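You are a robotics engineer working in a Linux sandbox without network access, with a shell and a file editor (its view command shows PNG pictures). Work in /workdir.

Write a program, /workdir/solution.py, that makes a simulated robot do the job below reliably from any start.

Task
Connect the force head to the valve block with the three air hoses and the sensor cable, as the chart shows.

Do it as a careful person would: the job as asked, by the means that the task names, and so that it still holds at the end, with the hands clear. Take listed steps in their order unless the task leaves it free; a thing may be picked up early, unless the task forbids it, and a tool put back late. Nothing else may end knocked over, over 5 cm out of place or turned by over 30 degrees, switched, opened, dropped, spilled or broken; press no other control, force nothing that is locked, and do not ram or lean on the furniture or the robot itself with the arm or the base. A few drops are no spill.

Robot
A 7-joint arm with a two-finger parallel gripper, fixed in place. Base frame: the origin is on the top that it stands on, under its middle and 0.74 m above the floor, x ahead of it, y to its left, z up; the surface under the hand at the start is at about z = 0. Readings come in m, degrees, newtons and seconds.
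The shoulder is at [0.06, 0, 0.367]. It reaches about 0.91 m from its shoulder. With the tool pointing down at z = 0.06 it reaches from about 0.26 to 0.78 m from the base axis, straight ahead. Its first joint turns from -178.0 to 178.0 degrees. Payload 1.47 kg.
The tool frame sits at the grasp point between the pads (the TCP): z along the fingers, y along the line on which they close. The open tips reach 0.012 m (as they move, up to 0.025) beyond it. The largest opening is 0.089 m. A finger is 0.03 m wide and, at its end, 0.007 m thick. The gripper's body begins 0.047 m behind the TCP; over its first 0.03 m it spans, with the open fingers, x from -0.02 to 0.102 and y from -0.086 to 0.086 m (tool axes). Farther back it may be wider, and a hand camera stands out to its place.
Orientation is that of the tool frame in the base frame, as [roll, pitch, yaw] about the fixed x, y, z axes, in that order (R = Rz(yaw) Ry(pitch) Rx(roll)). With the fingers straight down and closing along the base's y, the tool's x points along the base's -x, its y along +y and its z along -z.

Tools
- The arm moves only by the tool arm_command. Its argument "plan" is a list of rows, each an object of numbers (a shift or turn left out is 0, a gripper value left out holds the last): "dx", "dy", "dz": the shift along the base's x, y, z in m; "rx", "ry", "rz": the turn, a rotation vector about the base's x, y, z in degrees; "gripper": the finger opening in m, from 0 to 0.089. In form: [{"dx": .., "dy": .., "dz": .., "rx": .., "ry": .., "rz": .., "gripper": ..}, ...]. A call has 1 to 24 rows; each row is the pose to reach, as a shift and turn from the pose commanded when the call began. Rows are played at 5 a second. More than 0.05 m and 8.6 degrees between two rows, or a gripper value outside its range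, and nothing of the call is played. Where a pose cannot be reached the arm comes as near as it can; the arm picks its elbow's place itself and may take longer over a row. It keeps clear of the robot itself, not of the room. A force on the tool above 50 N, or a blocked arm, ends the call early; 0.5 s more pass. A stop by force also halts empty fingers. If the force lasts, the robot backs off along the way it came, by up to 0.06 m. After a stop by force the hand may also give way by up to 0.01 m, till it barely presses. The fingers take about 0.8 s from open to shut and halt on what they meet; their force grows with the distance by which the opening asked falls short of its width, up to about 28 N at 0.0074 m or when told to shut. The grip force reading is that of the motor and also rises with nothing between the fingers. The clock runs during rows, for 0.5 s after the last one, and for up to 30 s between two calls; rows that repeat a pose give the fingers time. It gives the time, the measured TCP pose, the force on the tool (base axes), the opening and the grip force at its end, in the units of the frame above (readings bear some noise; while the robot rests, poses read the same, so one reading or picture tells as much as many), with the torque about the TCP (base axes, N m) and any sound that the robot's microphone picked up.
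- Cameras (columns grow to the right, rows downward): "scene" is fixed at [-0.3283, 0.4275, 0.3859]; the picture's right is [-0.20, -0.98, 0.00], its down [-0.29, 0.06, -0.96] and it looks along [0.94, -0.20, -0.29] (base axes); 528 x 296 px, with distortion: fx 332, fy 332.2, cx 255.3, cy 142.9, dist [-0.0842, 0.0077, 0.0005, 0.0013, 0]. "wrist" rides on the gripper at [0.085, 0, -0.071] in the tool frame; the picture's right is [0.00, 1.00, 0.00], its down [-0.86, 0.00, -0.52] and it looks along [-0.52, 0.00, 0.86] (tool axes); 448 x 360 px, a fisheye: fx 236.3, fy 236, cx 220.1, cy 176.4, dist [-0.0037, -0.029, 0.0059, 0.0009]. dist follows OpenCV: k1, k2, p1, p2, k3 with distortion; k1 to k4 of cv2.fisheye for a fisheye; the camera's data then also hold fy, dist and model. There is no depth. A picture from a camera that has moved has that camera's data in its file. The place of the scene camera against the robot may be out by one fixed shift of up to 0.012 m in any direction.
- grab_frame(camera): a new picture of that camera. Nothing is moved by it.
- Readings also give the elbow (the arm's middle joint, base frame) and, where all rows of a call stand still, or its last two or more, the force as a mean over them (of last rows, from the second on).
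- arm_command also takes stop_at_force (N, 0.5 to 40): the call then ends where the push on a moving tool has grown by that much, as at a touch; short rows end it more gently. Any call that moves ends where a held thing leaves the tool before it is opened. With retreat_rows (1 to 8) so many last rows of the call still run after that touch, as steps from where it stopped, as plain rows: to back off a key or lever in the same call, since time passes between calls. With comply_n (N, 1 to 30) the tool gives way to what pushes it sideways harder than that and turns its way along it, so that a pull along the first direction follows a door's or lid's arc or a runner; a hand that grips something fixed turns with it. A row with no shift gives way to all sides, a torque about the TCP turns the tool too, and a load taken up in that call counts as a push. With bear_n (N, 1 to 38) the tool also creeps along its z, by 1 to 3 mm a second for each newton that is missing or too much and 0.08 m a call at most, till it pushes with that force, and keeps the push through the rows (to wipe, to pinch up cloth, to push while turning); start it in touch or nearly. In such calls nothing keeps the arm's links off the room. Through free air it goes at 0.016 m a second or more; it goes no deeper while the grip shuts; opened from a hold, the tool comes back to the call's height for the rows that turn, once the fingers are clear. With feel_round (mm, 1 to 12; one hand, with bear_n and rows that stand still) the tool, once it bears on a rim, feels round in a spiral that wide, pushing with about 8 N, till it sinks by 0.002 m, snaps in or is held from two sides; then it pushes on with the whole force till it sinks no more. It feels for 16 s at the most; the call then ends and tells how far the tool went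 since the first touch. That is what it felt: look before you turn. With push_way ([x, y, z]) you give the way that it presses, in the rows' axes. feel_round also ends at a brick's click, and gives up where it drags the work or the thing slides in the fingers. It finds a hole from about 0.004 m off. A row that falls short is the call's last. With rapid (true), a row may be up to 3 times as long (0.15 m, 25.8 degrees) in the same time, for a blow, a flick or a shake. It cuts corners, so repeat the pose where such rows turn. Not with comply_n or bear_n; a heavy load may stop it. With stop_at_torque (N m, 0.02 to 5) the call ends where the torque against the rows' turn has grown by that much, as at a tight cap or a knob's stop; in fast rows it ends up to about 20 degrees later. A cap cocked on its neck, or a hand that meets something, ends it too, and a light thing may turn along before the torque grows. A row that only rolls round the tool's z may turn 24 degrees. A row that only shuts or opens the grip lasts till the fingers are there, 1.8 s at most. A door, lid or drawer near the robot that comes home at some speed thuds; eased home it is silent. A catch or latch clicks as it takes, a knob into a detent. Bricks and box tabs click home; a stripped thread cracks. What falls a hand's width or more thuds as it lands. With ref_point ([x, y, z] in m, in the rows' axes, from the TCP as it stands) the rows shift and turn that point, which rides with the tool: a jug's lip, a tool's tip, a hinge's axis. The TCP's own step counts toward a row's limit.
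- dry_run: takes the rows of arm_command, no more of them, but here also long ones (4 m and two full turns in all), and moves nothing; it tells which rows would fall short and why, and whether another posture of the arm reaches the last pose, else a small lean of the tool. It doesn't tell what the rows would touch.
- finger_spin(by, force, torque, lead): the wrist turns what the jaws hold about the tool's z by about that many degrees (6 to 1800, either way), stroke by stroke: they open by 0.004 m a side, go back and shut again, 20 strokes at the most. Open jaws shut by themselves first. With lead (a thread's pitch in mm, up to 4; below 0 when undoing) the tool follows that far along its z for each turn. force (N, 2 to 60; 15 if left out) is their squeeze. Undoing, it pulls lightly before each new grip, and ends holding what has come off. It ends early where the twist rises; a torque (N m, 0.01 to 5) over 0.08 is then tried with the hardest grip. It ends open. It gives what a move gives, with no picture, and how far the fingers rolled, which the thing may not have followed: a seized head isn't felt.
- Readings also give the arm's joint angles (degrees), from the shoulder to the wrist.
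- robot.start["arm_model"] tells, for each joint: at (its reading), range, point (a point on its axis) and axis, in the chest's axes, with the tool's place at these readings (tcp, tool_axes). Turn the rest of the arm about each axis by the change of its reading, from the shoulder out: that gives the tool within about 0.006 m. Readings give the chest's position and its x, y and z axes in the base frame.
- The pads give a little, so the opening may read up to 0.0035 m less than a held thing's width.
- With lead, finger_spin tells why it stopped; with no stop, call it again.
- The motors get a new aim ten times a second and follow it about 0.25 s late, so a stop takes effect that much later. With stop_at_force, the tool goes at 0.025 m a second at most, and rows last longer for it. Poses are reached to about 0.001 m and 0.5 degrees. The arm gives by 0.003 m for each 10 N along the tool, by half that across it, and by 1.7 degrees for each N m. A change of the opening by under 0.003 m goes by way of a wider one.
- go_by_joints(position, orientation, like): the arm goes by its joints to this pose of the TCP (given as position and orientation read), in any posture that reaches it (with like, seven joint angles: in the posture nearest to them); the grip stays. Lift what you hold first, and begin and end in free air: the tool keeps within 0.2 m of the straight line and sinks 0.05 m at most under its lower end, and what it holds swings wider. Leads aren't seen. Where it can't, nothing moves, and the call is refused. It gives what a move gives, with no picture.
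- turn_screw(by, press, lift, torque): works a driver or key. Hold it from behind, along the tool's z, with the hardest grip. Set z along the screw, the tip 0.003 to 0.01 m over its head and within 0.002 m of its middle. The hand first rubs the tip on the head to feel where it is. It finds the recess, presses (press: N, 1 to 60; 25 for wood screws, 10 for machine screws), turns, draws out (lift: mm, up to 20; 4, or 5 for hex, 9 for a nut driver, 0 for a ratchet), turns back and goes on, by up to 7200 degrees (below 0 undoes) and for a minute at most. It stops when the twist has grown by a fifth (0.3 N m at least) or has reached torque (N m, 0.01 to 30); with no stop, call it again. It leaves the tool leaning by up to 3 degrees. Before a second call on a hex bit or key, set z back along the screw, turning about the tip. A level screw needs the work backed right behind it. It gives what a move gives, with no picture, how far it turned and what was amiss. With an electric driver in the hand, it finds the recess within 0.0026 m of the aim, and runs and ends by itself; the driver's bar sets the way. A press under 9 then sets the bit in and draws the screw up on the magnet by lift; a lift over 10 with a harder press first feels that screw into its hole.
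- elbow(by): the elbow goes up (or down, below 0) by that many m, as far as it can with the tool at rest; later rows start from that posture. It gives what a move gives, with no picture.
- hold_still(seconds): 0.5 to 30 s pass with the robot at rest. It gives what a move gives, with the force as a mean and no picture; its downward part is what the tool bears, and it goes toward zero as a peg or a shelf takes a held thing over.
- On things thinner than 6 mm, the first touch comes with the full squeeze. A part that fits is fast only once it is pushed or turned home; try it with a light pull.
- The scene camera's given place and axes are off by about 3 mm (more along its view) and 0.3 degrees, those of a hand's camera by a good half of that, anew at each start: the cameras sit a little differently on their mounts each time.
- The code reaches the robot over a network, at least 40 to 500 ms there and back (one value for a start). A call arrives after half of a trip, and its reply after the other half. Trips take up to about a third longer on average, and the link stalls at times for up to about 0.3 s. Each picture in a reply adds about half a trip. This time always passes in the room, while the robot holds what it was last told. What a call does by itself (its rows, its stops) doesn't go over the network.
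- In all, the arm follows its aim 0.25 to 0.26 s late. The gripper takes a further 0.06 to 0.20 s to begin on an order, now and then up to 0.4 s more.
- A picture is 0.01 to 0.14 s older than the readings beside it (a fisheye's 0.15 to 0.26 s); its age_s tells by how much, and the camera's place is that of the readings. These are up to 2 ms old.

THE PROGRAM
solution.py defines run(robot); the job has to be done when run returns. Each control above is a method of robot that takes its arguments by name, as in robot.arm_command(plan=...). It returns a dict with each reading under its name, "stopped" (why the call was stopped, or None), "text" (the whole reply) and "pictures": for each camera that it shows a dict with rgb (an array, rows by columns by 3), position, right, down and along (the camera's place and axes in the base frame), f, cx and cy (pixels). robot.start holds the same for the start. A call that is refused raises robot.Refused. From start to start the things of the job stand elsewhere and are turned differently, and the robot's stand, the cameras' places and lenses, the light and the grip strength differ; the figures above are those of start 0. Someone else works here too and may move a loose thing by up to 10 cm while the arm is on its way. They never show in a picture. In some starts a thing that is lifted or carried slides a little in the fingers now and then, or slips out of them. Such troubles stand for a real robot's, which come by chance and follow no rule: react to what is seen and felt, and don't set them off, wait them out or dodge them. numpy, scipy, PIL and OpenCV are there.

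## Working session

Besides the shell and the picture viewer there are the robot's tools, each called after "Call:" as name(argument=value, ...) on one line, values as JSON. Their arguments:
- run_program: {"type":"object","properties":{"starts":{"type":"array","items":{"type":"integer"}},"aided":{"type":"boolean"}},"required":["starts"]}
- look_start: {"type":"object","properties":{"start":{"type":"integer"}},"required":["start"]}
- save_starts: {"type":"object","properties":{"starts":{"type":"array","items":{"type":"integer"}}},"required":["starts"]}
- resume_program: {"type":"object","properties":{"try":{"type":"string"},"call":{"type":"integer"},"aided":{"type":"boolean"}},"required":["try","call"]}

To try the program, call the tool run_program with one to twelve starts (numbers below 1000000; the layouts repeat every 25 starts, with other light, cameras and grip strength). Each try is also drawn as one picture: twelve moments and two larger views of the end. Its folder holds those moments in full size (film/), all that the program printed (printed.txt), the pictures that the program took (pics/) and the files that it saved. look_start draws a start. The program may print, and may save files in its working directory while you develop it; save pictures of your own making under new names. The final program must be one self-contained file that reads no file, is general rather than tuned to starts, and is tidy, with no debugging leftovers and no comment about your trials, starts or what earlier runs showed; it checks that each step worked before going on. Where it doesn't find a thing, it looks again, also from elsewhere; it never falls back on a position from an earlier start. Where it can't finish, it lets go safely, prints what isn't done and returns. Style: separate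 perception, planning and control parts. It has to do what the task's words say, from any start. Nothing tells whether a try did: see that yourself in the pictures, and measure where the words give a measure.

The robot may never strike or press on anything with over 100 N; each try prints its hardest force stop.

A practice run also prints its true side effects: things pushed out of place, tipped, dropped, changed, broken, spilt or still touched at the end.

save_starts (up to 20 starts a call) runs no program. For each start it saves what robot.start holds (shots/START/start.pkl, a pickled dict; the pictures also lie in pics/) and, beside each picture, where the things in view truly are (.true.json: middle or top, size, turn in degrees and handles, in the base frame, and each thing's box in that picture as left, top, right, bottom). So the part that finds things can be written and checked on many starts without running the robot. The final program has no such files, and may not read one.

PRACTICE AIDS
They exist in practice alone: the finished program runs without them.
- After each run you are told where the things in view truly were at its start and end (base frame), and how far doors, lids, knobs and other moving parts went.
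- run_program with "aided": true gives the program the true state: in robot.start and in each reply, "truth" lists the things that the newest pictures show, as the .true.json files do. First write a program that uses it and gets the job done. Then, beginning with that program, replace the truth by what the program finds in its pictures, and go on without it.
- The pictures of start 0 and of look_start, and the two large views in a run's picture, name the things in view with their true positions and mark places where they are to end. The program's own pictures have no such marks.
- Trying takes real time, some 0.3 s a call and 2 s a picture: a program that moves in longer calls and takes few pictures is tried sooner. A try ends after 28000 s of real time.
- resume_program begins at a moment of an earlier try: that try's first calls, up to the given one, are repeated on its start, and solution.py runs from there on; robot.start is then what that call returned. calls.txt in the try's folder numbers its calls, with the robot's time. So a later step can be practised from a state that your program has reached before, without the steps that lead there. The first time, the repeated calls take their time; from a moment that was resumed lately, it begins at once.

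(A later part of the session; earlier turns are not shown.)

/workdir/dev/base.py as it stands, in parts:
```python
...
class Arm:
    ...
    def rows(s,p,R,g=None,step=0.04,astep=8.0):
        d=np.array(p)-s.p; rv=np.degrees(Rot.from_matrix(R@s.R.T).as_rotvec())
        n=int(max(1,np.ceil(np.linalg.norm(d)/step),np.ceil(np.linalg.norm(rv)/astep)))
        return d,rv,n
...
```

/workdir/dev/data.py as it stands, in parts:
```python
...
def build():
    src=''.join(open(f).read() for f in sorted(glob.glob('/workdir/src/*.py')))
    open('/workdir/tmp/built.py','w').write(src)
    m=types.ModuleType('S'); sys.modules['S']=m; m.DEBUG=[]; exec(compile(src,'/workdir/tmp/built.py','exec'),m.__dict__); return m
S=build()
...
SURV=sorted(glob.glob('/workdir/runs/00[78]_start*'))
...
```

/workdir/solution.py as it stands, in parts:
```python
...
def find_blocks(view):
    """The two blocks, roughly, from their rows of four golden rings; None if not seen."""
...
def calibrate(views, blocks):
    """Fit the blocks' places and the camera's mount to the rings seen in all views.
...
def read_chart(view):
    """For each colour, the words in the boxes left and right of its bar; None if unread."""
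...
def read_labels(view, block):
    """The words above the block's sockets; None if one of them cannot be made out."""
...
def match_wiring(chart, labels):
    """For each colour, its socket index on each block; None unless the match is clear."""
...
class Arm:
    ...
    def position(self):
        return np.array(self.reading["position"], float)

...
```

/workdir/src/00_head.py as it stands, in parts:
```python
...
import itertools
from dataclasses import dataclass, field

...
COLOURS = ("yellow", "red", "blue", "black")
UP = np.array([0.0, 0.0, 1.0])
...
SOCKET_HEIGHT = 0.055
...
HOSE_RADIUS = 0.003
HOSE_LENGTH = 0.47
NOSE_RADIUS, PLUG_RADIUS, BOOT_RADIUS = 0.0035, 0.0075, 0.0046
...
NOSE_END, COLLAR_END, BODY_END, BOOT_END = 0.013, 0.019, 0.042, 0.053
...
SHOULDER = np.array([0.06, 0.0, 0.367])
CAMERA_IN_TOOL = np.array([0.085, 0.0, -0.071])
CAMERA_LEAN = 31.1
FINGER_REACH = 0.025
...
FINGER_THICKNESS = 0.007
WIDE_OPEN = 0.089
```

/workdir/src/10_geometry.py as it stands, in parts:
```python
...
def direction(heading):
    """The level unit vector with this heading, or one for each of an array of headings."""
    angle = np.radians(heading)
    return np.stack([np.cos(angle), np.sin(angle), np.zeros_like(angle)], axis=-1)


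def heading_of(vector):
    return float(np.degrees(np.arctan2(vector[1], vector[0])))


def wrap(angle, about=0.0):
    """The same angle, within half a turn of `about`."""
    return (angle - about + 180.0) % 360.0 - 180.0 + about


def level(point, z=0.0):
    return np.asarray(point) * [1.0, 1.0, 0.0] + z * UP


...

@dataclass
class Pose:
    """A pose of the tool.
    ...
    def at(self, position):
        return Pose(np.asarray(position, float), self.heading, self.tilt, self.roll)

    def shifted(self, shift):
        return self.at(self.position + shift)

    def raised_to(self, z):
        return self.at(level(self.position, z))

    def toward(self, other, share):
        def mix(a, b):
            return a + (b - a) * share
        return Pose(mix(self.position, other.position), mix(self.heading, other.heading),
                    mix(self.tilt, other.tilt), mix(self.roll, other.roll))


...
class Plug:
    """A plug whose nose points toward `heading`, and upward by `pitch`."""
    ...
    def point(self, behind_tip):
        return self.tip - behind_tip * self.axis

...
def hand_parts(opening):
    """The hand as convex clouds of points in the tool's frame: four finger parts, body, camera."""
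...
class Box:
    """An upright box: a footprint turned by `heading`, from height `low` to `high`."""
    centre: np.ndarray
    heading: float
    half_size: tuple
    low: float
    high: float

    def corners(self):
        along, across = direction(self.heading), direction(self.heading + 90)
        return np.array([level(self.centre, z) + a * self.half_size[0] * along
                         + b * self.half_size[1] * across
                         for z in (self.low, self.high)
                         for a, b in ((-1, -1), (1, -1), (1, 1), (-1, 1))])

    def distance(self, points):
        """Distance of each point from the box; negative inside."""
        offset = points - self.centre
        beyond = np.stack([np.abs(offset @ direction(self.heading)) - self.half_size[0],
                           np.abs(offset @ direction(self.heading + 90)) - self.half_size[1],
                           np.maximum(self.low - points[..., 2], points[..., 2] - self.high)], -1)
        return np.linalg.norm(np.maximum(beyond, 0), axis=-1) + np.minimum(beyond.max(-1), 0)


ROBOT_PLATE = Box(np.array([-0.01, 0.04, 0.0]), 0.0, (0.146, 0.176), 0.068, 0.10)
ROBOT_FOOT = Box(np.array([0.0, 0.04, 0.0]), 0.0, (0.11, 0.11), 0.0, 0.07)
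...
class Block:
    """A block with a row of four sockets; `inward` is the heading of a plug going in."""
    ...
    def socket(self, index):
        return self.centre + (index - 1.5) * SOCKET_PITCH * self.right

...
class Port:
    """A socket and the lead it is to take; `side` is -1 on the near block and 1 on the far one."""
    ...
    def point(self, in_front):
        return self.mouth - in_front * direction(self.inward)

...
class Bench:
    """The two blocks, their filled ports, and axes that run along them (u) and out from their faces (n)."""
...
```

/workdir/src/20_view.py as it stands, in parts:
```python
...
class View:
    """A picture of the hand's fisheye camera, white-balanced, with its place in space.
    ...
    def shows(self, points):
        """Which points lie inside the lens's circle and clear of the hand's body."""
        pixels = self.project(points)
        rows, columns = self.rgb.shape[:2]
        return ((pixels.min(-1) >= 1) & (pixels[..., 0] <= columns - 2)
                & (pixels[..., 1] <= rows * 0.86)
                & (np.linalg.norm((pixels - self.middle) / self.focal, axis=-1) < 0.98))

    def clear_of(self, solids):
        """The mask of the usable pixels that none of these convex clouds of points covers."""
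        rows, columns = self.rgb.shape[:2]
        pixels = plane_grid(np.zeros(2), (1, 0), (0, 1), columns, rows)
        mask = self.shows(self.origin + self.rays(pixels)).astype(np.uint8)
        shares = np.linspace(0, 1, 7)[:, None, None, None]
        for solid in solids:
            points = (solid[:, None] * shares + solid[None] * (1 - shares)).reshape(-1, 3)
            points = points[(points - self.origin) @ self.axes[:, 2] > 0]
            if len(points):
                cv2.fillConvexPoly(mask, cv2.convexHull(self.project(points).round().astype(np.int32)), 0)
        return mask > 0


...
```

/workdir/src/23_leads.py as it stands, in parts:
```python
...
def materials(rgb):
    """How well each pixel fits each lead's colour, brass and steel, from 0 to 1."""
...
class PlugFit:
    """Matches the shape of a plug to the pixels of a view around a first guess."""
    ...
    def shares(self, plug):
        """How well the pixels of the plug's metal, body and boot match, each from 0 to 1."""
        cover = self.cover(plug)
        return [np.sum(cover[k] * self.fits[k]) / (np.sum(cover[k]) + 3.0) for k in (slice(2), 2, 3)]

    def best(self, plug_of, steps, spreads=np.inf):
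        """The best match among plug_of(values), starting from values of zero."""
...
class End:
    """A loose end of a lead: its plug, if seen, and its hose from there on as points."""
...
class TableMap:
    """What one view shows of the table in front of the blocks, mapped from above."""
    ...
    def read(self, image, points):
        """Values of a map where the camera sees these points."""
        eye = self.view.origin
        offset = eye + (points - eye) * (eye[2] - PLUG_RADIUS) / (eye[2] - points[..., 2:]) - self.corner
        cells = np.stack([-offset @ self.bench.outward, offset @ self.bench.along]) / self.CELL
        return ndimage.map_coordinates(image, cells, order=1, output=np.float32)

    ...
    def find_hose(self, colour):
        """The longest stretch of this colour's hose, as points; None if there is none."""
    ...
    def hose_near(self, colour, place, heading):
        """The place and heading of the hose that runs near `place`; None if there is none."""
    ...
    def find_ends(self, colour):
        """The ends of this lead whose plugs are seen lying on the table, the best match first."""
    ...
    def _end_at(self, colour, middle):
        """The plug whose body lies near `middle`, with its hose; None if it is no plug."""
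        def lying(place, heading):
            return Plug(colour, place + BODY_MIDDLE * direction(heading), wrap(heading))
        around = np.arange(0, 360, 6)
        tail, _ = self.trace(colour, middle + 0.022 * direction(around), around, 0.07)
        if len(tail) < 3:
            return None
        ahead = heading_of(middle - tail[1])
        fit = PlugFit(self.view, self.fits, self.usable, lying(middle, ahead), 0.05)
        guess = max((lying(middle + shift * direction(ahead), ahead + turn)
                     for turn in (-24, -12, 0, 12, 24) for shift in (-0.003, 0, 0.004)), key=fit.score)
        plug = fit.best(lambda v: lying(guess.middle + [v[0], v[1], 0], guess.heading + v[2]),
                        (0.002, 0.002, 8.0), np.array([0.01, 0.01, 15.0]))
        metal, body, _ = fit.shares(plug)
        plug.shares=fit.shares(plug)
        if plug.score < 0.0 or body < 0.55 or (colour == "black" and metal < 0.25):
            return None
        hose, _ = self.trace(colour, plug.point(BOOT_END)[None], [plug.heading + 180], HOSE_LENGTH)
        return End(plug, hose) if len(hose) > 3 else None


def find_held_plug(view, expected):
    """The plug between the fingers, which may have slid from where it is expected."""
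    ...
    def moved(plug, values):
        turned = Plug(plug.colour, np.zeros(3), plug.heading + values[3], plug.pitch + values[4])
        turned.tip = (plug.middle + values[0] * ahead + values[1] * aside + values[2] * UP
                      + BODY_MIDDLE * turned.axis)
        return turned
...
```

View /workdir/tmp/m.png

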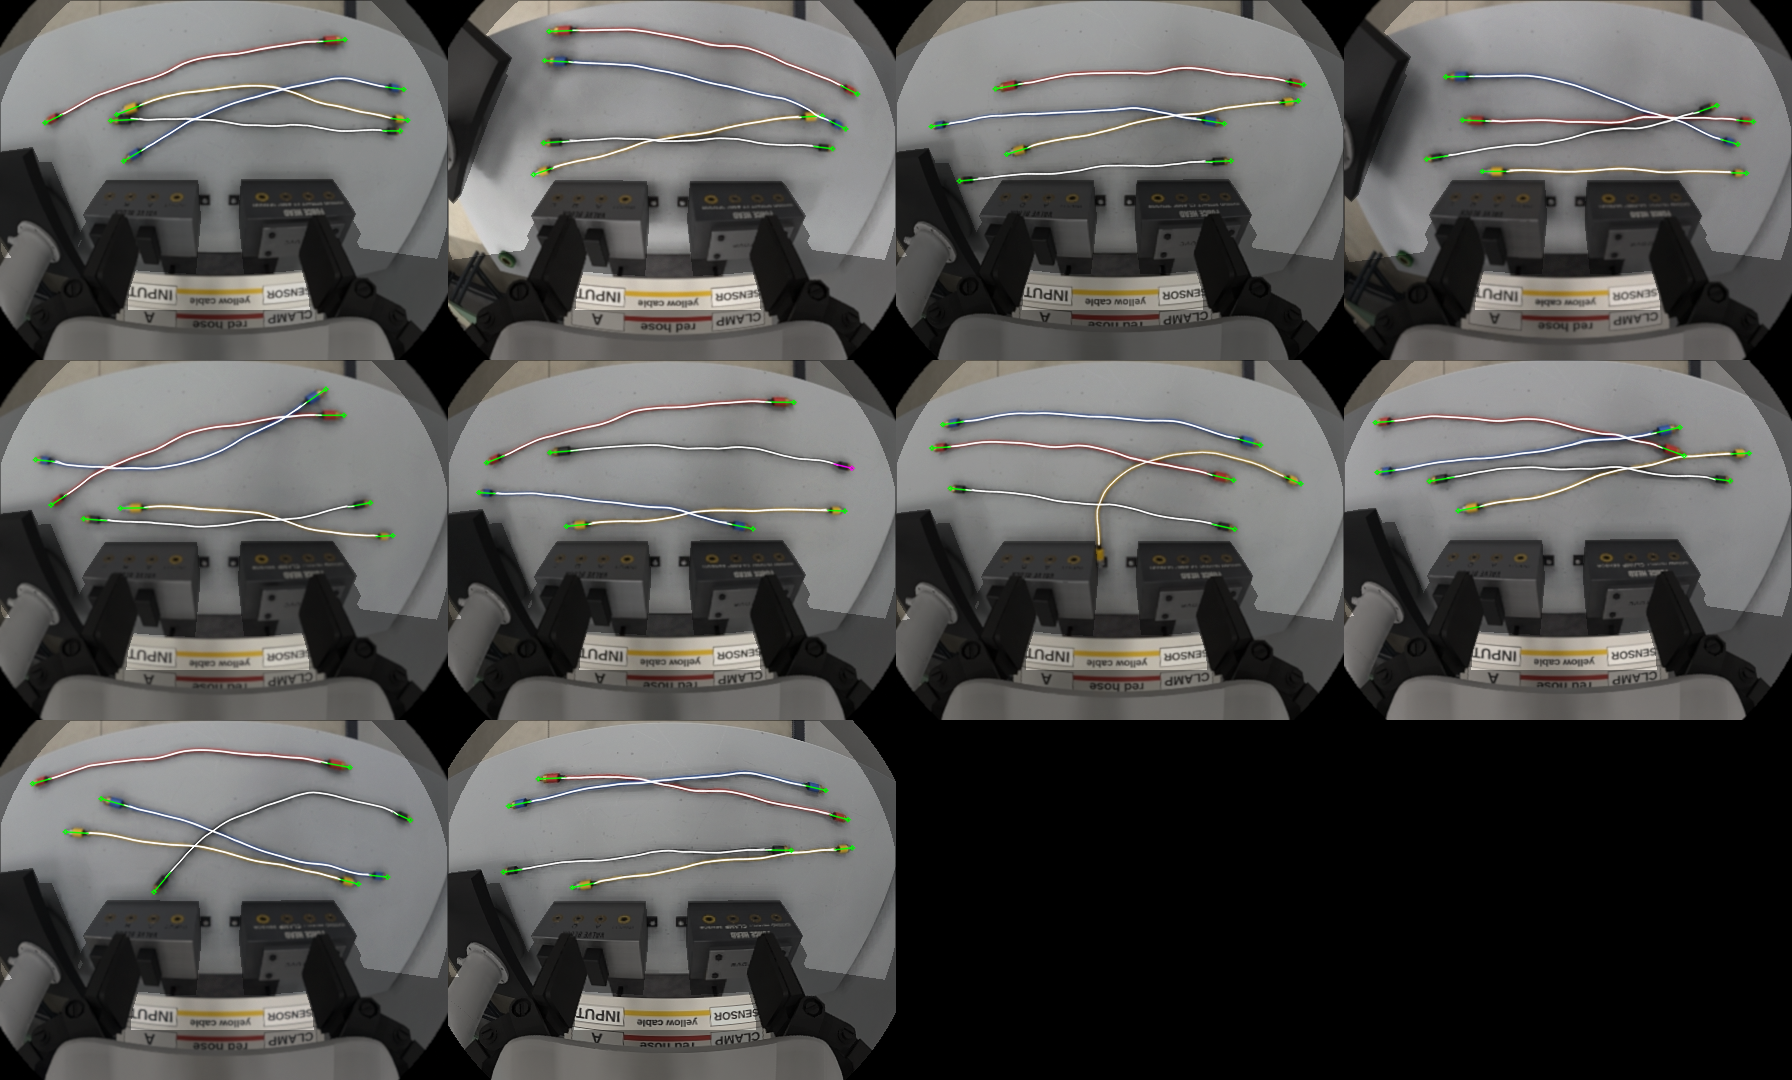

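```bash
cd /workdir && cat > src/30_planning.py <<'E'


# ============================================================================
# Planning
# ============================================================================

PARK = Pose(np.array([0.38, 0.28, 0.42]), -75.0)
SEARCH_POSES = [Pose(np.array([0.42, 0.30, 0.25]), -75.0, 20.0),
                Pose(np.array([0.38, 0.28, 0.28]), -45.0, 20.0),
                Pose(np.array([0.48, 0.28, 0.28]), -105.0, 15.0)]
GRIP_STATION = 0.033
CARRY_HEIGHT = 0.11
PLUG_OPENING, HOSE_OPENING = 0.025, 0.018


def aim(target, heading, tilt, distance, above=0.0):
    """The pose whose camera sees `target` at this distance, `above` degrees off its axis."""
    pose = Pose(np.zeros(3), heading, tilt)
    lean = np.radians(tilt + CAMERA_LEAN - above)
    sight = np.sin(lean) * direction(heading) - np.cos(lean) * UP
    return pose.at(target - distance * sight - pose.axes @ CAMERA_IN_TOOL)


def label_pose(block, attempt):
    return aim(block.centre, block.inward + (0, -8, 8)[attempt], 36, 0.19 - 0.01 * attempt, 8)


def calibration_poses(bench):
    near, far = bench.blocks
    return [aim(near.centre, near.inward - 42, 12, 0.25), label_pose(near, 0), label_pose(far, 0),
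            aim(far.centre, far.inward + 42, 12, 0.25), Pose(bench.point(0, 0.08, 0.17), bench.inward)]


def chart_route(bench, attempt):
    """Poses that rise in front of the chart and then look down on it."""
    return [Pose(bench.point(0, 0.05, 0.42), bench.inward, 15),
            Pose(bench.point((0, -0.02, 0.02)[attempt], -0.08, 0.50 - 0.01 * attempt), bench.inward, 30)]


def table_poses(bench, side):
    """Poses for looking at the table: all of it, this side of it, and the other side."""
    return [Pose(bench.point(u, n, z), bench.inward)
            for u, n, z in ((0, 0.15, 0.30), (0.17 * side, 0.17, 0.22), (-0.17 * side, 0.17, 0.22))]


def inspection_pose(block):
    return Pose(level(block.centre + 0.04 * block.outward, 0.17), block.inward)


def order_of_work(bench, wiring):
    """The ports, each block's from the inside outward, so no hose winds round a fixed one."""
    near, far = (sorted((Port(colour, side, block.socket(wiring[colour][k]), block.inward)
                         for colour in COLOURS), key=lambda port: abs(bench.u(port.mouth)))
                 for k, (side, block) in enumerate(zip((-1, 1), bench.blocks)))
    order = []
    for port in far:
        while port.colour not in [done.colour for done in order]:
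            order.append(near.pop(0))
        order.append(port)
    return order


def can_take(bench, pose, opening, margin=0.0):
    """Whether the hand can come straight down to this pose, with `margin` to spare."""
    offset = level(pose.position - SHOULDER)
    wrist_turn = heading_of(offset) - pose.heading
    if not (0.2 + margin < np.linalg.norm(offset) < 0.715 - 1.5 * margin
            and 5 + 600 * margin < wrist_turn < 350 - 600 * margin):
        return False
    points = np.vstack([filled(part, 5) for part in hand_parts(opening)]) @ pose.axes.T + pose.position
    return all(box.reaching_down().distance(points).min() > box.berth + margin for box in bench.obstacles)


@dataclass
class Grasp:
    """A grip on a lead, `station` behind its tip; the lead runs to its tip along `facing`."""
    pose: Pose
    facing: float
    station: float

    @property
    def on_plug(self):
        return self.station < BOOT_END

    @property
    def opening(self):
        return PLUG_OPENING if self.on_plug else HOSE_OPENING

    def crowding(self, table, clutter, heights=(HOSE_RADIUS,)):
        """The share of the fingers' landing places that other leads take up."""
        asides = np.linspace((PLUG_RADIUS if self.on_plug else HOSE_RADIUS) + 0.003,
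                             self.opening / 2 + FINGER_THICKNESS, 6)
        offsets = np.array([(x, side * y, 0) for x in np.linspace(-0.015, 0.015, 13)
                            for y in asides for side in (-1, 1)]) @ self.pose.axes.T
        return max(table.read(clutter, level(self.pose.position + offsets, z)).mean() for z in heights)


def natural_heading(port, heading):
    """The heading of a loose end, counted so that turning it to its port leaves no loop."""
    return wrap(heading, port.inward + 90 * port.side)


def plug_grasp(plug, port):
    heading = natural_heading(port, plug.heading)
    return Grasp(Pose(level(plug.point(GRIP_STATION), FINGER_REACH), heading), heading, GRIP_STATION)


def grasps_on(end, port):
    """All grips on this end of a lead: on its plug, and either way round on its hose."""
    if end.plug:
        yield plug_grasp(end.plug, port)
    for k in range(3, min(len(end.hose) - 2, 34)):
        facing = natural_heading(port, heading_of(end.hose[k - 2] - end.hose[k + 2]))
        for flip in (0, -180, 180):
            yield Grasp(Pose(level(end.hose[k], FINGER_REACH), facing + flip), facing,
                        BOOT_END + k * TableMap.STEP)


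def resting_pose(grasp, table, port, anchor, mishaps):
    """Where to lay a held hose so that its plug lies free and is easy to take; or None."""
    bench = table.bench
    u, n, turn = (values.ravel() for values in np.meshgrid(
        np.arange(-0.34, 0.341, 0.02), np.arange(0.07, 0.251, 0.015), np.arange(15, 121, 15)))
    plugs, facings = bench.point(u[:, None], n[:, None], HOSE_RADIUS), port.inward + port.side * turn
    places = plugs - (grasp.station - GRIP_STATION) * direction(facings)
    clutter = table.clutter(port.colour, blur=0.014)
    costs = (12 * table.read(clutter, plugs) + 4 * table.read(clutter, places)
             + 3 * np.linalg.norm(level(places - grasp.pose.position), axis=1)
             + (np.abs(facings - grasp.facing) + np.abs(turn - 70)) / 250
             + sum(np.linalg.norm(level(plugs - spot), axis=1) < 0.03 for spot in mishaps))
    allowed = (bench.n(places) > 0.05) & (bench.n(places) < 0.27)
    if anchor:
        free_length = HOSE_LENGTH - (grasp.station - BOOT_END)
        allowed &= np.linalg.norm(places - anchor.point(BOOT_END - NOSE_END), axis=1) < free_length - 0.04
    for k in np.flatnonzero(allowed)[np.argsort(costs[allowed])]:
        pose = Pose(level(places[k], FINGER_REACH), grasp.pose.heading + facings[k] - grasp.facing)
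        if (can_take(bench, Pose(level(plugs[k], FINGER_REACH), facings[k]), PLUG_OPENING, 0.025)
                and can_take(bench, pose, HOSE_OPENING)):
            return pose
    return None


def choose_grasp(end, table, port, anchor, mishaps):
    """The best grip on a loose end, and where to lay it down if it is one on the hose.

    `mishaps` are the places where a grip on this end has already failed.
    """
    clutter = table.clutter(port.colour)

    def cost(grasp):
        failures = sum(np.linalg.norm(level(grasp.pose.position - spot)) < 0.02 for spot in mishaps)
        detour = 0.0 if grasp.on_plug else 1.0 + 6 * grasp.station
        return (20 * grasp.crowding(table, clutter) + detour + 2 * failures
                + 0.1 * (grasp.pose.heading != grasp.facing))
    for grasp in sorted(grasps_on(end, port), key=cost):
        if can_take(table.bench, grasp.pose, grasp.opening):
            if grasp.on_plug:
                return grasp, None
            rest = resting_pose(grasp, table, port, anchor, mishaps)
            if rest:
                return grasp, rest
    return None, None


def carry_route(bench, start, goal):
    """Poses that lift a lead and carry it, clear of the blocks, to above the goal."""
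    def out_front(pose):
        return pose.raised_to(CARRY_HEIGHT).shifted(max(0.055 - bench.n(pose.position), 0) * bench.outward)
    return [start.raised_to(CARRY_HEIGHT), out_front(start), out_front(goal)]


def pose_at_port(port, tool, plug, gap):
    """The pose that holds the plug, as `tool` now does, `gap` in front of its socket."""
    tip_in_tool = (plug.tip - tool.position) @ tool.axes
    pose = Pose(np.zeros(3), tool.heading + wrap(port.inward - plug.heading, port.inward - tool.heading),
                float(np.clip(tool.tilt - plug.pitch, -4, 25)))
    return pose.at(port.point(gap) - pose.axes @ tip_in_tool)


def carried(plug, tool, new_tool):
    """The held plug after the tool has gone from one pose to another."""
    turn = new_tool.axes @ tool.axes.T
    axis = turn @ plug.axis
    return Plug(plug.colour, new_tool.position + turn @ (plug.tip - tool.position),
                heading_of(axis), float(np.degrees(np.arcsin(axis[2]))))
E
cat > src/40_arm.py <<'E'


# ============================================================================
# Control
# ============================================================================

class Trouble(Exception):
    """A step did not work; the hand has to let go and look again."""


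class Arm:
    """Moves the tool between poses and keeps track of the pose last commanded."""

    ROW_SHIFT, ROW_TURN, MOST_ROWS = 0.035, 8.0, 24

    def __init__(self, robot):
        self.robot = robot
        self.reading = robot.start
        self.mount = np.zeros(6)
        self.pose = Pose(np.zeros(3), 0.0)
        self.pose = self.measured

    @property
    def measured(self):
        axes = Rotation.from_euler("xyz", self.reading["orientation"], degrees=True).as_matrix()
        turn = Rotation.from_matrix(axes @ np.diag([-1.0, 1.0, -1.0]))
        heading, roll, pitch = turn.as_euler("ZXY", degrees=True)
        return Pose(np.array(self.reading["position"], float), wrap(heading, self.pose.heading), -pitch, roll)

    @property
    def force(self):
        return np.array(self.reading.get("mean force", self.reading["wrist_force"]), float)

    @property
    def width(self):
        return self.reading["width"]

    def _row(self, pose, opening):
        turn = Rotation.from_matrix(pose.axes @ self.pose.axes.T).as_rotvec(degrees=True)
        row = dict(zip(("dx", "dy", "dz", "rx", "ry", "rz"),
                       map(float, np.r_[pose.position - self.pose.position, turn])))
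        if opening is not None:
            row["gripper"] = float(opening)
        return row

    def _steps(self, goals, row_shift):
        steps, last = [], self.pose
        for goal in goals:
            turn = np.linalg.norm([goal.heading - last.heading, goal.tilt - last.tilt,
                                   goal.roll - last.roll])
            count = int(np.ceil(max(np.linalg.norm(goal.position - last.position) / row_shift,
                                    turn / self.ROW_TURN, 1)))
            steps += [last.toward(goal, k / count) for k in range(1, count + 1)]
            last = goal
        return steps

    def _play(self, steps, opening=None, **options):
        """One call.  Returns whether it ran to its end."""
        start, goal = self.pose, steps[-1]
        self.reading = self.robot.arm_command(
            plan=[self._row(step, opening) for step in steps], **options)
        stopped = self.reading["stopped"]
        if "commanded pose now lies on the row's line" in self.reading["text"]:
            line = goal.position - start.position
            share = (self.measured.position - start.position) @ line / max(line @ line, 1e-12)
            self.pose = start.toward(goal, share)
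        elif stopped or "commanded pose is now the measured" in self.reading["text"]:
            self.pose = self.measured
        else:
            self.pose = goal
        return not stopped

    def move(self, *goals, opening=None, rest=0, row_shift=ROW_SHIFT):
        """Go through free air by way of the goals, then stand still for `rest` rows."""
        steps = self._steps(goals, row_shift) + [goals[-1]] * rest
        while steps:
            count = self.MOST_ROWS
            while abs(steps[:count][-1].heading - self.pose.heading) > 170:
                count -= 1
            part, steps = steps[:count], steps[count:]
            if not self._play(part, opening):
                raise Trouble("a move was stopped: " + str(self.reading["stopped"]))
        if np.linalg.norm(self.measured.position - self.pose.position) > 0.012:
            raise Trouble("the arm fell short of a pose")

    def creep(self, goal, force, row_shift=0.005):
        """Go slowly in a straight line till the push grows by `force`; True at a touch."""
        steps = self._steps([goal], row_shift)
        while steps:
            part, steps = steps[:self.MOST_ROWS], steps[self.MOST_ROWS:]
            if not self._play(part, stop_at_force=force):
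                return True
        return False

    def grip(self, opening):
        self._play([self.pose] * 3, opening)
        return self.width

    def push_home(self, way):
        """Feel round for the hole that the held plug stands before, and push it in."""
        self._play([self.pose] * 3, bear_n=25, feel_round=6, push_way=way.tolist())

    def resists(self, way, force=3.0, travel=0.005):
        """Pull gently along `way`; whether the held thing stays where it is."""
        start = self.pose
        for shift in np.arange(0.001, travel + 1e-6, 0.001):
            self._play([start.shifted(shift * way)] * 4)
            if -self.force @ way > force:
                self._play([start] * 2)
                return True
        return False

    def unfold(self, pose):
        """Go to a pose by the joints, elbow up and with the wrist's range around it."""
        bearing = heading_of(pose.position - SHOULDER)
        posture = [bearing, -10, 0, 115, 0, 70, bearing - pose.heading - 180]
        orientation = Rotation.from_matrix(pose.axes).as_euler("xyz", degrees=True)
        self.reading = self.robot.go_by_joints(position=pose.position.tolist(),
                                               orientation=orientation.tolist(), like=posture)
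        self.pose = pose
        if self.reading["stopped"]:
            self.pose = self.measured

    def look(self, *route, opening=None):
        """Go by way of the route, come to rest, and take a picture with the hand's camera."""
        if route:
            self.move(*route, opening=opening, rest=3)
        tool = self.measured
        fingers = [tool.position + part @ tool.axes.T for part in hand_parts(self.width)[:4]]
        return View(self.robot.grab_frame(camera="wrist")["pictures"]["wrist"], self.mount, fingers)
E
cat > src/50_job.py <<'E'


class Job:
    """Surveys the bench, then connects one plug after another."""

    ATTEMPTS, ROUNDS = 7, 3

    def __init__(self, robot):
        self.robot = robot
        self.arm = Arm(robot)
        self.bench = None
        self.ports = []
        self.holding = False

    # ---- Survey ------------------------------------------------------------

    def survey(self):
        arm = self.arm
        arm.move(arm.pose.raised_to(PARK.position[2]), arm.pose.at(PARK.position), opening=WIDE_OPEN)
        arm.unfold(PARK)
        self.bench = self._measure_blocks()
        self.ports = order_of_work(self.bench, self._read_wiring())

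    def _measure_blocks(self):
        for pose in SEARCH_POSES:
            views = [self.arm.look(pose)]
            blocks = find_blocks(views[0])
            if blocks:
                views += [self.arm.look(pose) for pose in calibration_poses(Bench(blocks))]
                blocks, mount, rings = calibrate(views, blocks)
                if min(rings) >= 8:
                    self.arm.mount = mount
                    return Bench([Block(level(block.centre, SOCKET_HEIGHT), block.inward) for block in blocks])
        raise Trouble("the two blocks were not found")

    def _read_wiring(self):
        for attempt in range(3):
            labels = [read_labels(self.arm.look(label_pose(block, attempt)), block)
                      for block in self.bench.blocks]
            route = chart_route(self.bench, attempt)
            chart = read_chart(self.arm.look(*route))
            self.arm.move(route[0])
            wiring = match_wiring(chart, labels) if chart and all(labels) else None
            if wiring:
                return wiring
        raise Trouble("the chart could not be read")

    # ---- One plug ----------------------------------------------------------

    def connect(self, port):
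        """Bring a loose end to this port, first laying it out better if need be."""
        mishaps = []
        for _ in range(self.ATTEMPTS):
            grasp = None
            try:
                anchor = next((other for other in self.bench.filled if other.colour == port.colour), None)
                table, end = self._find_end(port, anchor)
                grasp, rest = choose_grasp(end, table, port, anchor, mishaps)
                if not grasp:
                    raise Trouble("there is no place to take hold of it")
                LOG('plan', port.colour, port.side, grasp, rest)
                if rest:
                    self._pick_up(grasp, port, len(mishaps))
                    self._lay_down(grasp, rest)
                else:
                    self._plug_in(self._pick_up(grasp, port, len(mishaps)), port)
                    self.bench.filled.add(port)
                    return
            except (Trouble, self.robot.Refused) as trouble:
                print(f"{port}: {trouble}")
                if grasp:
                    mishaps.append(grasp.pose.position)
            finally:
                self.let_go()

    def _find_end(self, port, anchor):
        """The loose end for this port, and the map in which it was found."""
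        fallback = None
        for pose in table_poses(self.bench, port.side):
            table = TableMap(self.arm.look(self.arm.pose.raised_to(0.18), pose, opening=WIDE_OPEN), self.bench)
            end = end_for(port, anchor, table)
            if end and end.plug:
                return table, end
            if end and not fallback:
                fallback = table, end
        if not fallback:
            raise Trouble("the lead was not found")
        return fallback

    def _pick_up(self, grasp, port, failures):
        """Come down on a grip, correcting it from two closer looks.  Returns the plug seen."""
        arm, plug = self.arm, None
        for height, leeway in ((0.15, 0.03), (0.075, 0.008)):
            table = TableMap(arm.look(grasp.pose.raised_to(height), opening=grasp.opening), self.bench)
            grasp, plug = corrected(grasp, table, port, leeway)
            if not grasp:
                raise Trouble("it does not lie where it was seen")
            if not can_take(self.bench, grasp.pose, grasp.opening, -0.003):
                raise Trouble("the hand has no room there")
            crowding = grasp.crowding(table, table.clutter(port.colour))
            LOG('seen', grasp, plug, crowding)
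            if crowding > 0.06 + 0.08 * failures:
                raise Trouble("another lead is in the way")
        arm.move(grasp.pose.raised_to(0.075), grasp.pose.raised_to(FINGER_REACH + 0.025))
        if not arm.creep(grasp.pose.shifted(0.005 * UP), 5):
            arm.creep(grasp.pose.shifted(-0.003 * UP), 3, row_shift=0.0015)
        LOG('down', arm.measured.position, arm.force)
        if arm.measured.position[2] > FINGER_REACH + (0.004 if grasp.on_plug else 0.002):
            raise Trouble("the fingers came down on something")
        arm.move(grasp.pose.raised_to(arm.measured.position[2] + 0.0005))
        self.holding = True
        width = arm.grip(0.0)
        LOG('grip', arm.measured.position, width)
        if not (0.012 < width < 0.0165 if grasp.on_plug else 0.0015 < width < 0.0075):
            self.holding = False
            raise Trouble("the fingers did not close on it")
        return plug

    def _lay_down(self, grasp, rest):
        """Carry the held hose to its resting pose and lay it out, plug first."""
        ahead = direction(grasp.facing + rest.heading - grasp.pose.heading)
        self.arm.move(*carry_route(self.bench, self.arm.pose, rest.shifted(0.02 * ahead)), row_shift=0.02)
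        self.arm.move(rest.shifted(0.02 * UP), row_shift=0.015)

    def _plug_in(self, plug, port):
        """Carry the held plug to its port, push it home and try whether it holds."""
        arm, inward = self.arm, direction(port.inward)
        tool = arm.measured
        plug = Plug(plug.colour, level(tool.position, PLUG_RADIUS) + direction(tool.heading)
                    * ((plug.tip - tool.position) @ direction(tool.heading)), tool.heading)
        ready = pose_at_port(port, tool, plug, 0.022)
        arm.move(*carry_route(self.bench, arm.pose, ready), row_shift=0.025)
        view = arm.look(ready)
        expected, tool = carried(plug, tool, arm.measured), arm.measured
        plug = find_held_plug(view, expected)
        LOG('held', (plug.tip - expected.tip) * 1000, plug.pitch, plug.heading - expected.heading, plug.score, arm.width)
        if arm.width < 0.012 or plug.score < 0.15:
            raise Trouble("the plug is not in the fingers")
        arm.move(pose_at_port(port, tool, plug, 0.012))
        arm.creep(pose_at_port(port, tool, plug, 0.001), 3, row_shift=0.003)
        arm.push_home(inward)
        depth = (carried(plug, tool, arm.measured).tip - port.mouth) @ inward
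        LOG('pushed', depth, arm.reading.get('heard'), arm.reading.get('the tool went since the first touch'), arm.force, arm.reading['stopped'])
        if depth < NOSE_END - 0.004 or not arm.resists(-inward):
            raise Trouble("the plug did not latch")
        LOG('tug', arm.force)
        self.holding = False

    def let_go(self):
        """Set down what the hand holds, open it and lift it clear."""
        arm = self.arm
        if self.holding and arm.width > 0.001:
            out = max(0.07 - self.bench.n(arm.pose.position), 0) * self.bench.outward
            stuck = out.any() and arm.creep(arm.pose.shifted(out), 6)
            if not stuck:
                arm.creep(arm.pose.raised_to(FINGER_REACH + 0.004), 4)
        self.holding = False
        if arm.pose.position[2] < CARRY_HEIGHT + 0.03:
            arm.grip(min(max(arm.width, PLUG_OPENING), WIDE_OPEN))
            arm.move(arm.pose.raised_to(0.16), row_shift=0.02)

    # ---- The whole job -----------------------------------------------------

    def inspect(self):
        """Look at every plug in its socket, and forget those that are not there."""
        for side, block in zip((-1, 1), self.bench.blocks):
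            view = self.arm.look(self.arm.pose.raised_to(0.18), inspection_pose(block), opening=WIDE_OPEN)
            for port in [port for port in self.bench.filled if port.side == side]:
                if not sits_in(view, port):
                    self.bench.filled.remove(port)

    def open_ports(self):
        return [port for port in self.ports if port not in self.bench.filled]

    def work(self):
        self.survey()
        for _ in range(self.ROUNDS):
            for port in self.open_ports():
                self.connect(port)
            self.inspect()
            if not self.open_ports():
                break
        self.arm.move(table_poses(self.bench, 0)[0])


def run(robot):
    job = Job(robot)
    try:
        job.work()
    except (Trouble, robot.Refused) as trouble:
        print("Stopped:", trouble)
        job.let_go()
    if not job.ports:
        print("Not done: no lead is connected.")
    elif job.open_ports():
        print("Not done:", "; ".join(map(str, job.open_ports())))
    else:
        print("Done: all four leads are connected as the chart shows.")
E
python - <<'E'
p='/workdir/src/30_planning.py'; s=open(p).read()
s=s.replace('''def grasps_on(end, port):''','''def end_for(port, anchor, table):
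    """The loose end that belongs in this port; `anchor` is the lead's other port if filled."""
    ends = table.find_ends(port.colour)
    if len(ends) == 1 and not anchor:
        ends.append(End(None, ends[0].hose[::-1]))
    elif not ends:
        hose = table.find_hose(port.colour)
        if hose is None:
            return None
        ends = [End(None, hose), End(None, hose[::-1])]
    if anchor:
        return max(ends, key=lambda end: np.linalg.norm(end.hose[0] - anchor.mouth))
    return max(ends, key=lambda end: port.side * table.bench.u(end.hose[0]))


def corrected(grasp, table, port, leeway):
    """The same grip as a closer view shows it, and its plug; no grip if the lead has moved."""
    place = grasp.pose.position
    if grasp.on_plug:
        for end in table.find_ends(port.colour):
            seen = plug_grasp(end.plug, port)
            if np.linalg.norm(seen.pose.position - place) < leeway and abs(seen.facing - grasp.facing) < 40:
                return seen, end.plug
        return None, None
    found = table.hose_near(port.colour, place, grasp.pose.heading)
    if not found or np.linalg.norm(level(found[0] - place)) > leeway:
        return None, None
    pose = Pose(level(found[0], FINGER_REACH), found[1])
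    return Grasp(pose, grasp.facing + pose.heading - grasp.pose.heading, grasp.station), None


def grasps_on(end, port):''')
open(p,'w').write(s)

p='/workdir/src/23_leads.py'; s=open(p).read()
s=s.replace("        plug.shares=fit.shares(plug)\n","")
s+='''

def sits_in(view, port):
    """Whether the view shows a plug of the port's colour standing out of its socket."""
    home = Plug(port.colour, port.point(-NOSE_END), port.inward)
    fit = PlugFit(view, materials(view.rgb), view.clear_of(view.fingers), home, 0.04)
    fit.fits[0] = 0.5
    plug = fit.best(lambda v: Plug(port.colour, port.point(v[0] - NOSE_END) + v[1] * direction(port.inward + 90),
                                   port.inward), (0.002, 0.001), np.array([0.004, 0.002]))
    LOG('sits', port.colour, port.side, plug.score, (plug.tip - home.tip) * 1000, fit.shares(plug))
    return plug.score > 0.2 and np.linalg.norm(plug.tip - home.tip) < 0.005
'''
open(p,'w').write(s)

p='/workdir/src/20_view.py'; s=open(p).read()
s=s.replace('''        shares = np.linspace(0, 1, 7)[:, None, None, None]
        for solid in solids:
            points = (solid[:, None] * shares + solid[None] * (1 - shares)).reshape(-1, 3)
''','''        for solid in solids:
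            points = filled(solid, 7)
''')
open(p,'w').write(s)

p='/workdir/src/10_geometry.py'; s=open(p).read()
s=s.replace('''@dataclass
class Pose:''','''def filled(corners, count):
    """`count` points on each line between two corners of a solid."""
    first, second = np.triu_indices(len(corners), 1)
    return np.linspace(corners[first], corners[second], count).reshape(-1, 3)


@dataclass
class Pose:''')
s=s.replace('''    """An upright box: a footprint turned by `heading`, from height `low` to `high`."""''','''    """An upright box: a footprint turned by `heading`, from height `low` to `high`.

    The hand keeps `berth` away from it.
    """''')
s=s.replace('''    high: float

''','''    high: float
    berth: float = 0.005

    def reaching_down(self):
        return replace(self, low=0.0)

''')
s=s.replace("0.068, 0.10)","0.068, 0.10, 0.025)")
open(p,'w').write(s)
p='/workdir/src/00_head.py'; s=open(p).read()
s=s.replace("dataclass, field","dataclass, replace")
open(p,'w').write(s)
E
cat > dev/log.py <<'E'


import pickle
_STATE = {'robot': None, 'n': 0, 'arm': None}
def _fmt(x):
    if isinstance(x, Grasp): return 'G(%s st%.3f f%.0f)' % (_fmt(x.pose), x.station, x.facing)
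    if isinstance(x, Pose): return 'P(%.4f %.4f %.3f h%.1f)' % (*x.position, x.heading)
    if isinstance(x, Plug): return 'Plug(%s h%.1f s%.2f)' % (_fmt(x.point(0.026)), x.heading, x.score)
    if isinstance(x, (float, np.floating)): return '%.4f' % x if abs(x) < 0.1 else '%.2f' % x
    if isinstance(x, (np.ndarray, list)): return '[' + ' '.join(map(_fmt, x)) + ']'
    return str(x)
def LOG(*a):
    arm = _STATE['arm']
    open('log.txt', 'a').write('t%.0f v%d ' % (arm.reading['time_s'], _STATE['n']) + ' '.join(map(_fmt, a)) + '\n')
_print = print
def print(*a):
    LOG('!!', *a); _print(*a)
_init = Arm.__init__
def _init2(self, robot):
    _init(self, robot); _STATE['arm'] = self
Arm.__init__ = _init2
_look = Arm.look
def _look2(self, *route, **k):
    v = _look(self, *route, **k); _STATE['n'] += 1
    job = _STATE.get('job'); b = job.bench if job else None
    pickle.dump(dict(mount=self.mount, width=self.width, tool=vars(self.measured), q=self.reading['joint angles'],
                     blocks=b and [vars(x) for x in b.blocks], filled=b and [vars(p) for p in b.filled]), open('v%03d.pkl' % _STATE['n'], 'wb'))
    return v
Arm.look = _look2
_jinit = Job.__init__
def _jinit2(self, robot):
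    _jinit(self, robot); _STATE['job'] = self
Job.__init__ = _jinit2
_play0 = Arm._play
def _play2(self, steps, opening=None, **o):
    r = _play0(self, steps, opening, **o)
    open('replies.txt', 'a').write('--- %s %s %s\n%s\n' % (_fmt(steps[-1]), opening, o, self.reading['text']))
    return r
Arm._play = _play2
E
sed -i 's/m.DEBUG=\[\];/m.DEBUG=[]; m.LOG=lambda *a:None;/' dev/data.py
cat > dev/mk.sh <<'E'
cd /workdir && cat src/*.py dev/log.py > solution.py && python -m pyflakes solution.py 2>/dev/null; python -c "import solution"
E
sh dev/mk.sh
cat > dev/t_plan.py <<'E'
from data import *
import time
W={'yellow':[0,3],'red':[1,2],'blue':[2,0],'black':[3,1]}
for run in SURV:
    b,m,F=survey(run); bench=S.Bench(b)
    v=view(F[7],m); M=S.TableMap(v,bench); print(run)
    for port in S.order_of_work(bench,W):
        t0=time.time()
        end=S.end_for(port,None,M); g,r=S.choose_grasp(end,M,port,None,[])
        print(' ',port.colour,port.side,end.plug is not None,g and (g.pose.position[:2].round(3),round(g.pose.heading),round(g.station,3),round(float(g.crowding(M,M.clutter(port.colour))),2)),r and (r.position[:2].round(3),round(r.heading)),round(time.time()-t0,1))
E
cd dev && python t_plan.py
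```

```text
/workdir/runs/007_start15
  yellow -1 True (array([0.374, 0.261]), -167, 0.077, 0.0) (array([0.377, 0.351]), -165) 0.4
  yellow 1 True (array([0.728, 0.251]), -2, 0.133, 0.0) (array([0.588, 0.315]), -30) 0.4
  red -1 True (array([0.205, 0.259]), -164, 0.077, 0.0) (array([0.257, 0.262]), -165) 0.4
  red 1 True (array([0.645, 0.368]), 15, 0.033, 0.0) None 0.4
  blue -1 True (array([0.365, 0.186]), -152, 0.077, 0.0) (array([0.272, 0.242]), -150) 0.9
  black -1 True (array([0.363, 0.226]), -182, 0.077, 0.0) (array([0.298, 0.205]), -180) 0.4
  black 1 True (array([0.737, 0.215]), 8, 0.109, 0.0) (array([0.578, 0.22 ]), 0) 0.3
  blue 1 True (array([0.698, 0.309]), 1, 0.133, 0.0) (array([0.554, 0.31 ]), 0) 0.7
/workdir/runs/007_start8
  yellow -1 True (array([0.395, 0.237]), -125, 0.253, 0.04) (array([0.41 , 0.319]), -135) 0.4
  yellow 1 True (array([0.527, 0.439]), -125, 0.077, 0.0) (array([0.506, 0.424]), -165) 0.3
  red -1 True (array([0.166, 0.284]), -144, 0.033, 0.0) None 0.3
  red 1 True (array([0.516, 0.548]), 39, 0.093, 0.0) (array([0.436, 0.494]), 30) 0.3
  blue -1 True (array([0.193, 0.24 ]), -147, 0.033, 0.0) None 0.3
  black -1 True (array([0.274, 0.122]), -134, 0.033, 0.0) None 0.5
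  black 1 True (array([0.596, 0.437]), -133, 0.077, 0.0) (array([0.39 , 0.421]), -150) 0.5
  blue 1 True (array([0.514, 0.467]), 31, 0.141, 0.0) (array([0.356, 0.383]), 15) 0.3
/workdir/runs/008_start10
  yellow -1 True (array([0.349, 0.185]), -169, 0.077, 0.0) (array([0.338, 0.206]), -180) 0.3
  yellow 1 True (array([0.723, 0.267]), 13, 0.109, 0.0) (array([0.629, 0.274]), -30) 0.3
  red -1 True (array([0.307, 0.293]), -177, 0.033, 0.0) None 0.3
  red 1 True (array([0.698, 0.317]), 2, 0.141, 0.0) (array([0.55 , 0.339]), -15) 0.3
  blue -1 True (array([0.19 , 0.239]), -178, 0.093, 0.0) (array([0.272, 0.251]), -165) 0.4
  black -1 True None None 0.6
  black 1 True (array([0.473, 0.139]), 0, 0.221, 0.0) (array([0.513, 0.269]), -15) 0.5
  blue 1 True (array([0.579, 0.232]), -9, 0.085, 0.0) (array([0.522, 0.266]), 0) 0.4
/workdir/runs/008_start11
  yellow -1 True None None 0.3
  yellow 1 True (array([0.644, 0.401]), -135, 0.149, 0.0) (array([0.387, 0.464]), -150) 0.3
  red -1 True (array([0.284, 0.182]), -141, 0.033, 0.0) None 0.5
  red 1 True (array([0.571, 0.49 ]), -130, 0.109, 0.04) (array([0.422, 0.484]), -150) 0.5
  blue -1 True (array([0.213, 0.222]), -142, 0.033, 0.0) None 0.5
  black -1 True (array([0.359, 0.188]), -132, 0.189, 0.0) (array([0.371, 0.237]), -135) 0.5
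  black 1 True (array([0.422, 0.273]), -117, 0.269, 0.0) (array([0.237, 0.338]), -150) 0.4
  blue 1 True (array([0.598, 0.466]), 33, 0.077, 0.0) (array([0.45, 0.5 ]), 30) 0.4
/workdir/runs/008_start13
  yellow -1 True (array([0.333, 0.181]), -181, 0.033, 0.0) None 0.3
  yellow 1 True (array([0.761, 0.122]), -184, 0.101, 0.0) (array([0.629, 0.238]), -195) 0.3
  red -1 True (array([0.209, 0.225]), -157, 0.077, 0.0) (array([0.277, 0.217]), -165) 0.3
  red 1 True (array([0.645, 0.345]), 9, 0.033, 0.0) None 0.2
  blue -1 True (array([0.21 , 0.271]), -193, 0.093, 0.0) (array([0.233, 0.31 ]), -195) 0.5
  black -1 True (array([0.473, 0.142]), -175, 0.261, 0.0) (array([0.503, 0.206]), -180) 0.5
  black 1 True (array([0.472, 0.142]), 5, 0.301, 0.0) (array([0.387, 0.221]), 0) 0.4
  blue 1 True (array([0.508, 0.293]), -148, 0.165, 0.0) (array([0.503, 0.281]), -180) 0.5
/workdir/runs/008_start14
  yellow -1 True (array([0.461, 0.152]), -171, 0.181, 0.0) (array([0.483, 0.234]), -180) 0.3
  yellow 1 True (array([0.746, 0.175]), 0, 0.101, 0.0) (array([0.629, 0.237]), -15) 0.3
  red -1 True (array([0.196, 0.3  ]), -169, 0.077, 0.0) (array([0.237, 0.321]), -165) 0.4
  red 1 True (array([0.645, 0.366]), 10, 0.033, 0.0) None 0.4
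  blue -1 True (array([0.205, 0.214]), -185, 0.133, 0.0) (array([0.331, 0.23 ]), -165) 0.9
  black -1 True (array([0.308, 0.284]), -182, 0.033, 0.0) None 0.6
  black 1 True (array([0.719, 0.275]), 4, 0.117, 0.0) (array([0.614, 0.256]), -15) 0.8
  blue 1 True (array([0.454, 0.175]), -2, 0.181, 0.0) (array([0.447, 0.219]), 0) 0.7
/workdir/runs/008_start18
  yellow -1 False (array([0.441, 0.148]), -89, 0.101, 0.0) (array([0.443, 0.235]), -180) 0.3
  yellow 1 True (array([0.718, 0.27 ]), -8, 0.133, 0.0) (array([0.625, 0.276]), -45) 0.2
  red -1 True (array([0.153, 0.316]), -189, 0.033, 0.0) None 0.3
  red 1 True (array([0.646, 0.24 ]), -8, 0.033, 0.0) None 0.3
  blue -1 True (array([0.192, 0.356]), -187, 0.033, 0.0) None 0.3
  black -1 True (array([0.226, 0.217]), -189, 0.077, 0.0) (array([0.258, 0.232]), -165) 0.4
  black 1 True (array([0.495, 0.176]), -13, 0.213, 0.0) (array([0.415, 0.205]), 0) 0.4
  blue 1 True (array([0.691, 0.308]), -4, 0.033, 0.0) None 0.5
/workdir/runs/008_start19
  yellow -1 True (array([0.361, 0.185]), -172, 0.077, 0.0) (array([0.4  , 0.206]), -180) 0.4
  yellow 1 True (array([0.712, 0.28 ]), 12, 0.125, 0.0) (array([0.543, 0.356]), 0) 0.4
  red -1 True (array([0.154, 0.364]), -192, 0.033, 0.0) None 0.4
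  red 1 True (array([0.485, 0.31 ]), -16, 0.197, 0.0) (array([0.451, 0.356]), 0) 0.4
  blue -1 True (array([0.197, 0.264]), -179, 0.093, 0.0) (array([0.274, 0.296]), -165) 0.8
  black -1 True (array([0.27 , 0.236]), -177, 0.033, 0.0) None 0.7
  black 1 True (array([0.719, 0.242]), 2, 0.077, 0.0) (array([0.653, 0.232]), -15) 0.7
  blue 1 True (array([0.633, 0.313]), 19, 0.033, 0.02) None 0.7
/workdir/runs/008_start23
  yellow -1 True (array([0.225, 0.254]), -190, 0.033, 0.0) None 0.4
  yellow 1 True (array([0.525, 0.191]), -14, 0.229, 0.0) (array([0.487, 0.302]), -15) 0.4
  red -1 True (array([0.155, 0.368]), -184, 0.033, 0.0) None 0.4
  red 1 True (array([0.653, 0.365]), 1, 0.033, 0.0) None 0.4
  blue -1 True (array([0.311, 0.296]), -202, 0.033, 0.0) None 0.7
  black -1 True (array([0.407, 0.187]), -134, 0.077, 0.0) (array([0.474, 0.318]), -150) 0.5
  black 1 True (array([0.704, 0.309]), -2, 0.149, 0.0) (array([0.564, 0.311]), -15) 0.4
  blue 1 True (array([0.678, 0.184]), -11, 0.149, 0.0) (array([0.584, 0.251]), -15) 0.8
/workdir/runs/008_start9
  yellow -1 True (array([0.461, 0.167]), -168, 0.165, 0.0) (array([0.463, 0.27 ]), -165) 0.3
  yellow 1 True (array([0.735, 0.216]), 10, 0.125, 0.0) (array([0.584, 0.252]), 0) 0.3
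  red -1 True (array([0.297, 0.345]), -188, 0.033, 0.0) None 0.3
  red 1 True (array([0.71 , 0.298]), -1, 0.117, 0.0) (array([0.594, 0.288]), -15) 0.3
  blue -1 True (array([0.224, 0.312]), -180, 0.033, 0.0) None 0.7
  black -1 True (array([0.216, 0.185]), -175, 0.077, 0.0) (array([0.258, 0.232]), -165) 0.7
  black 1 True (array([0.52 , 0.206]), -2, 0.181, 0.0) (array([0.508, 0.251]), 0) 0.7
  blue 1 True (array([0.68 , 0.339]), -1, 0.077, 0.0) (array([0.593, 0.368]), -15) 0.7
```

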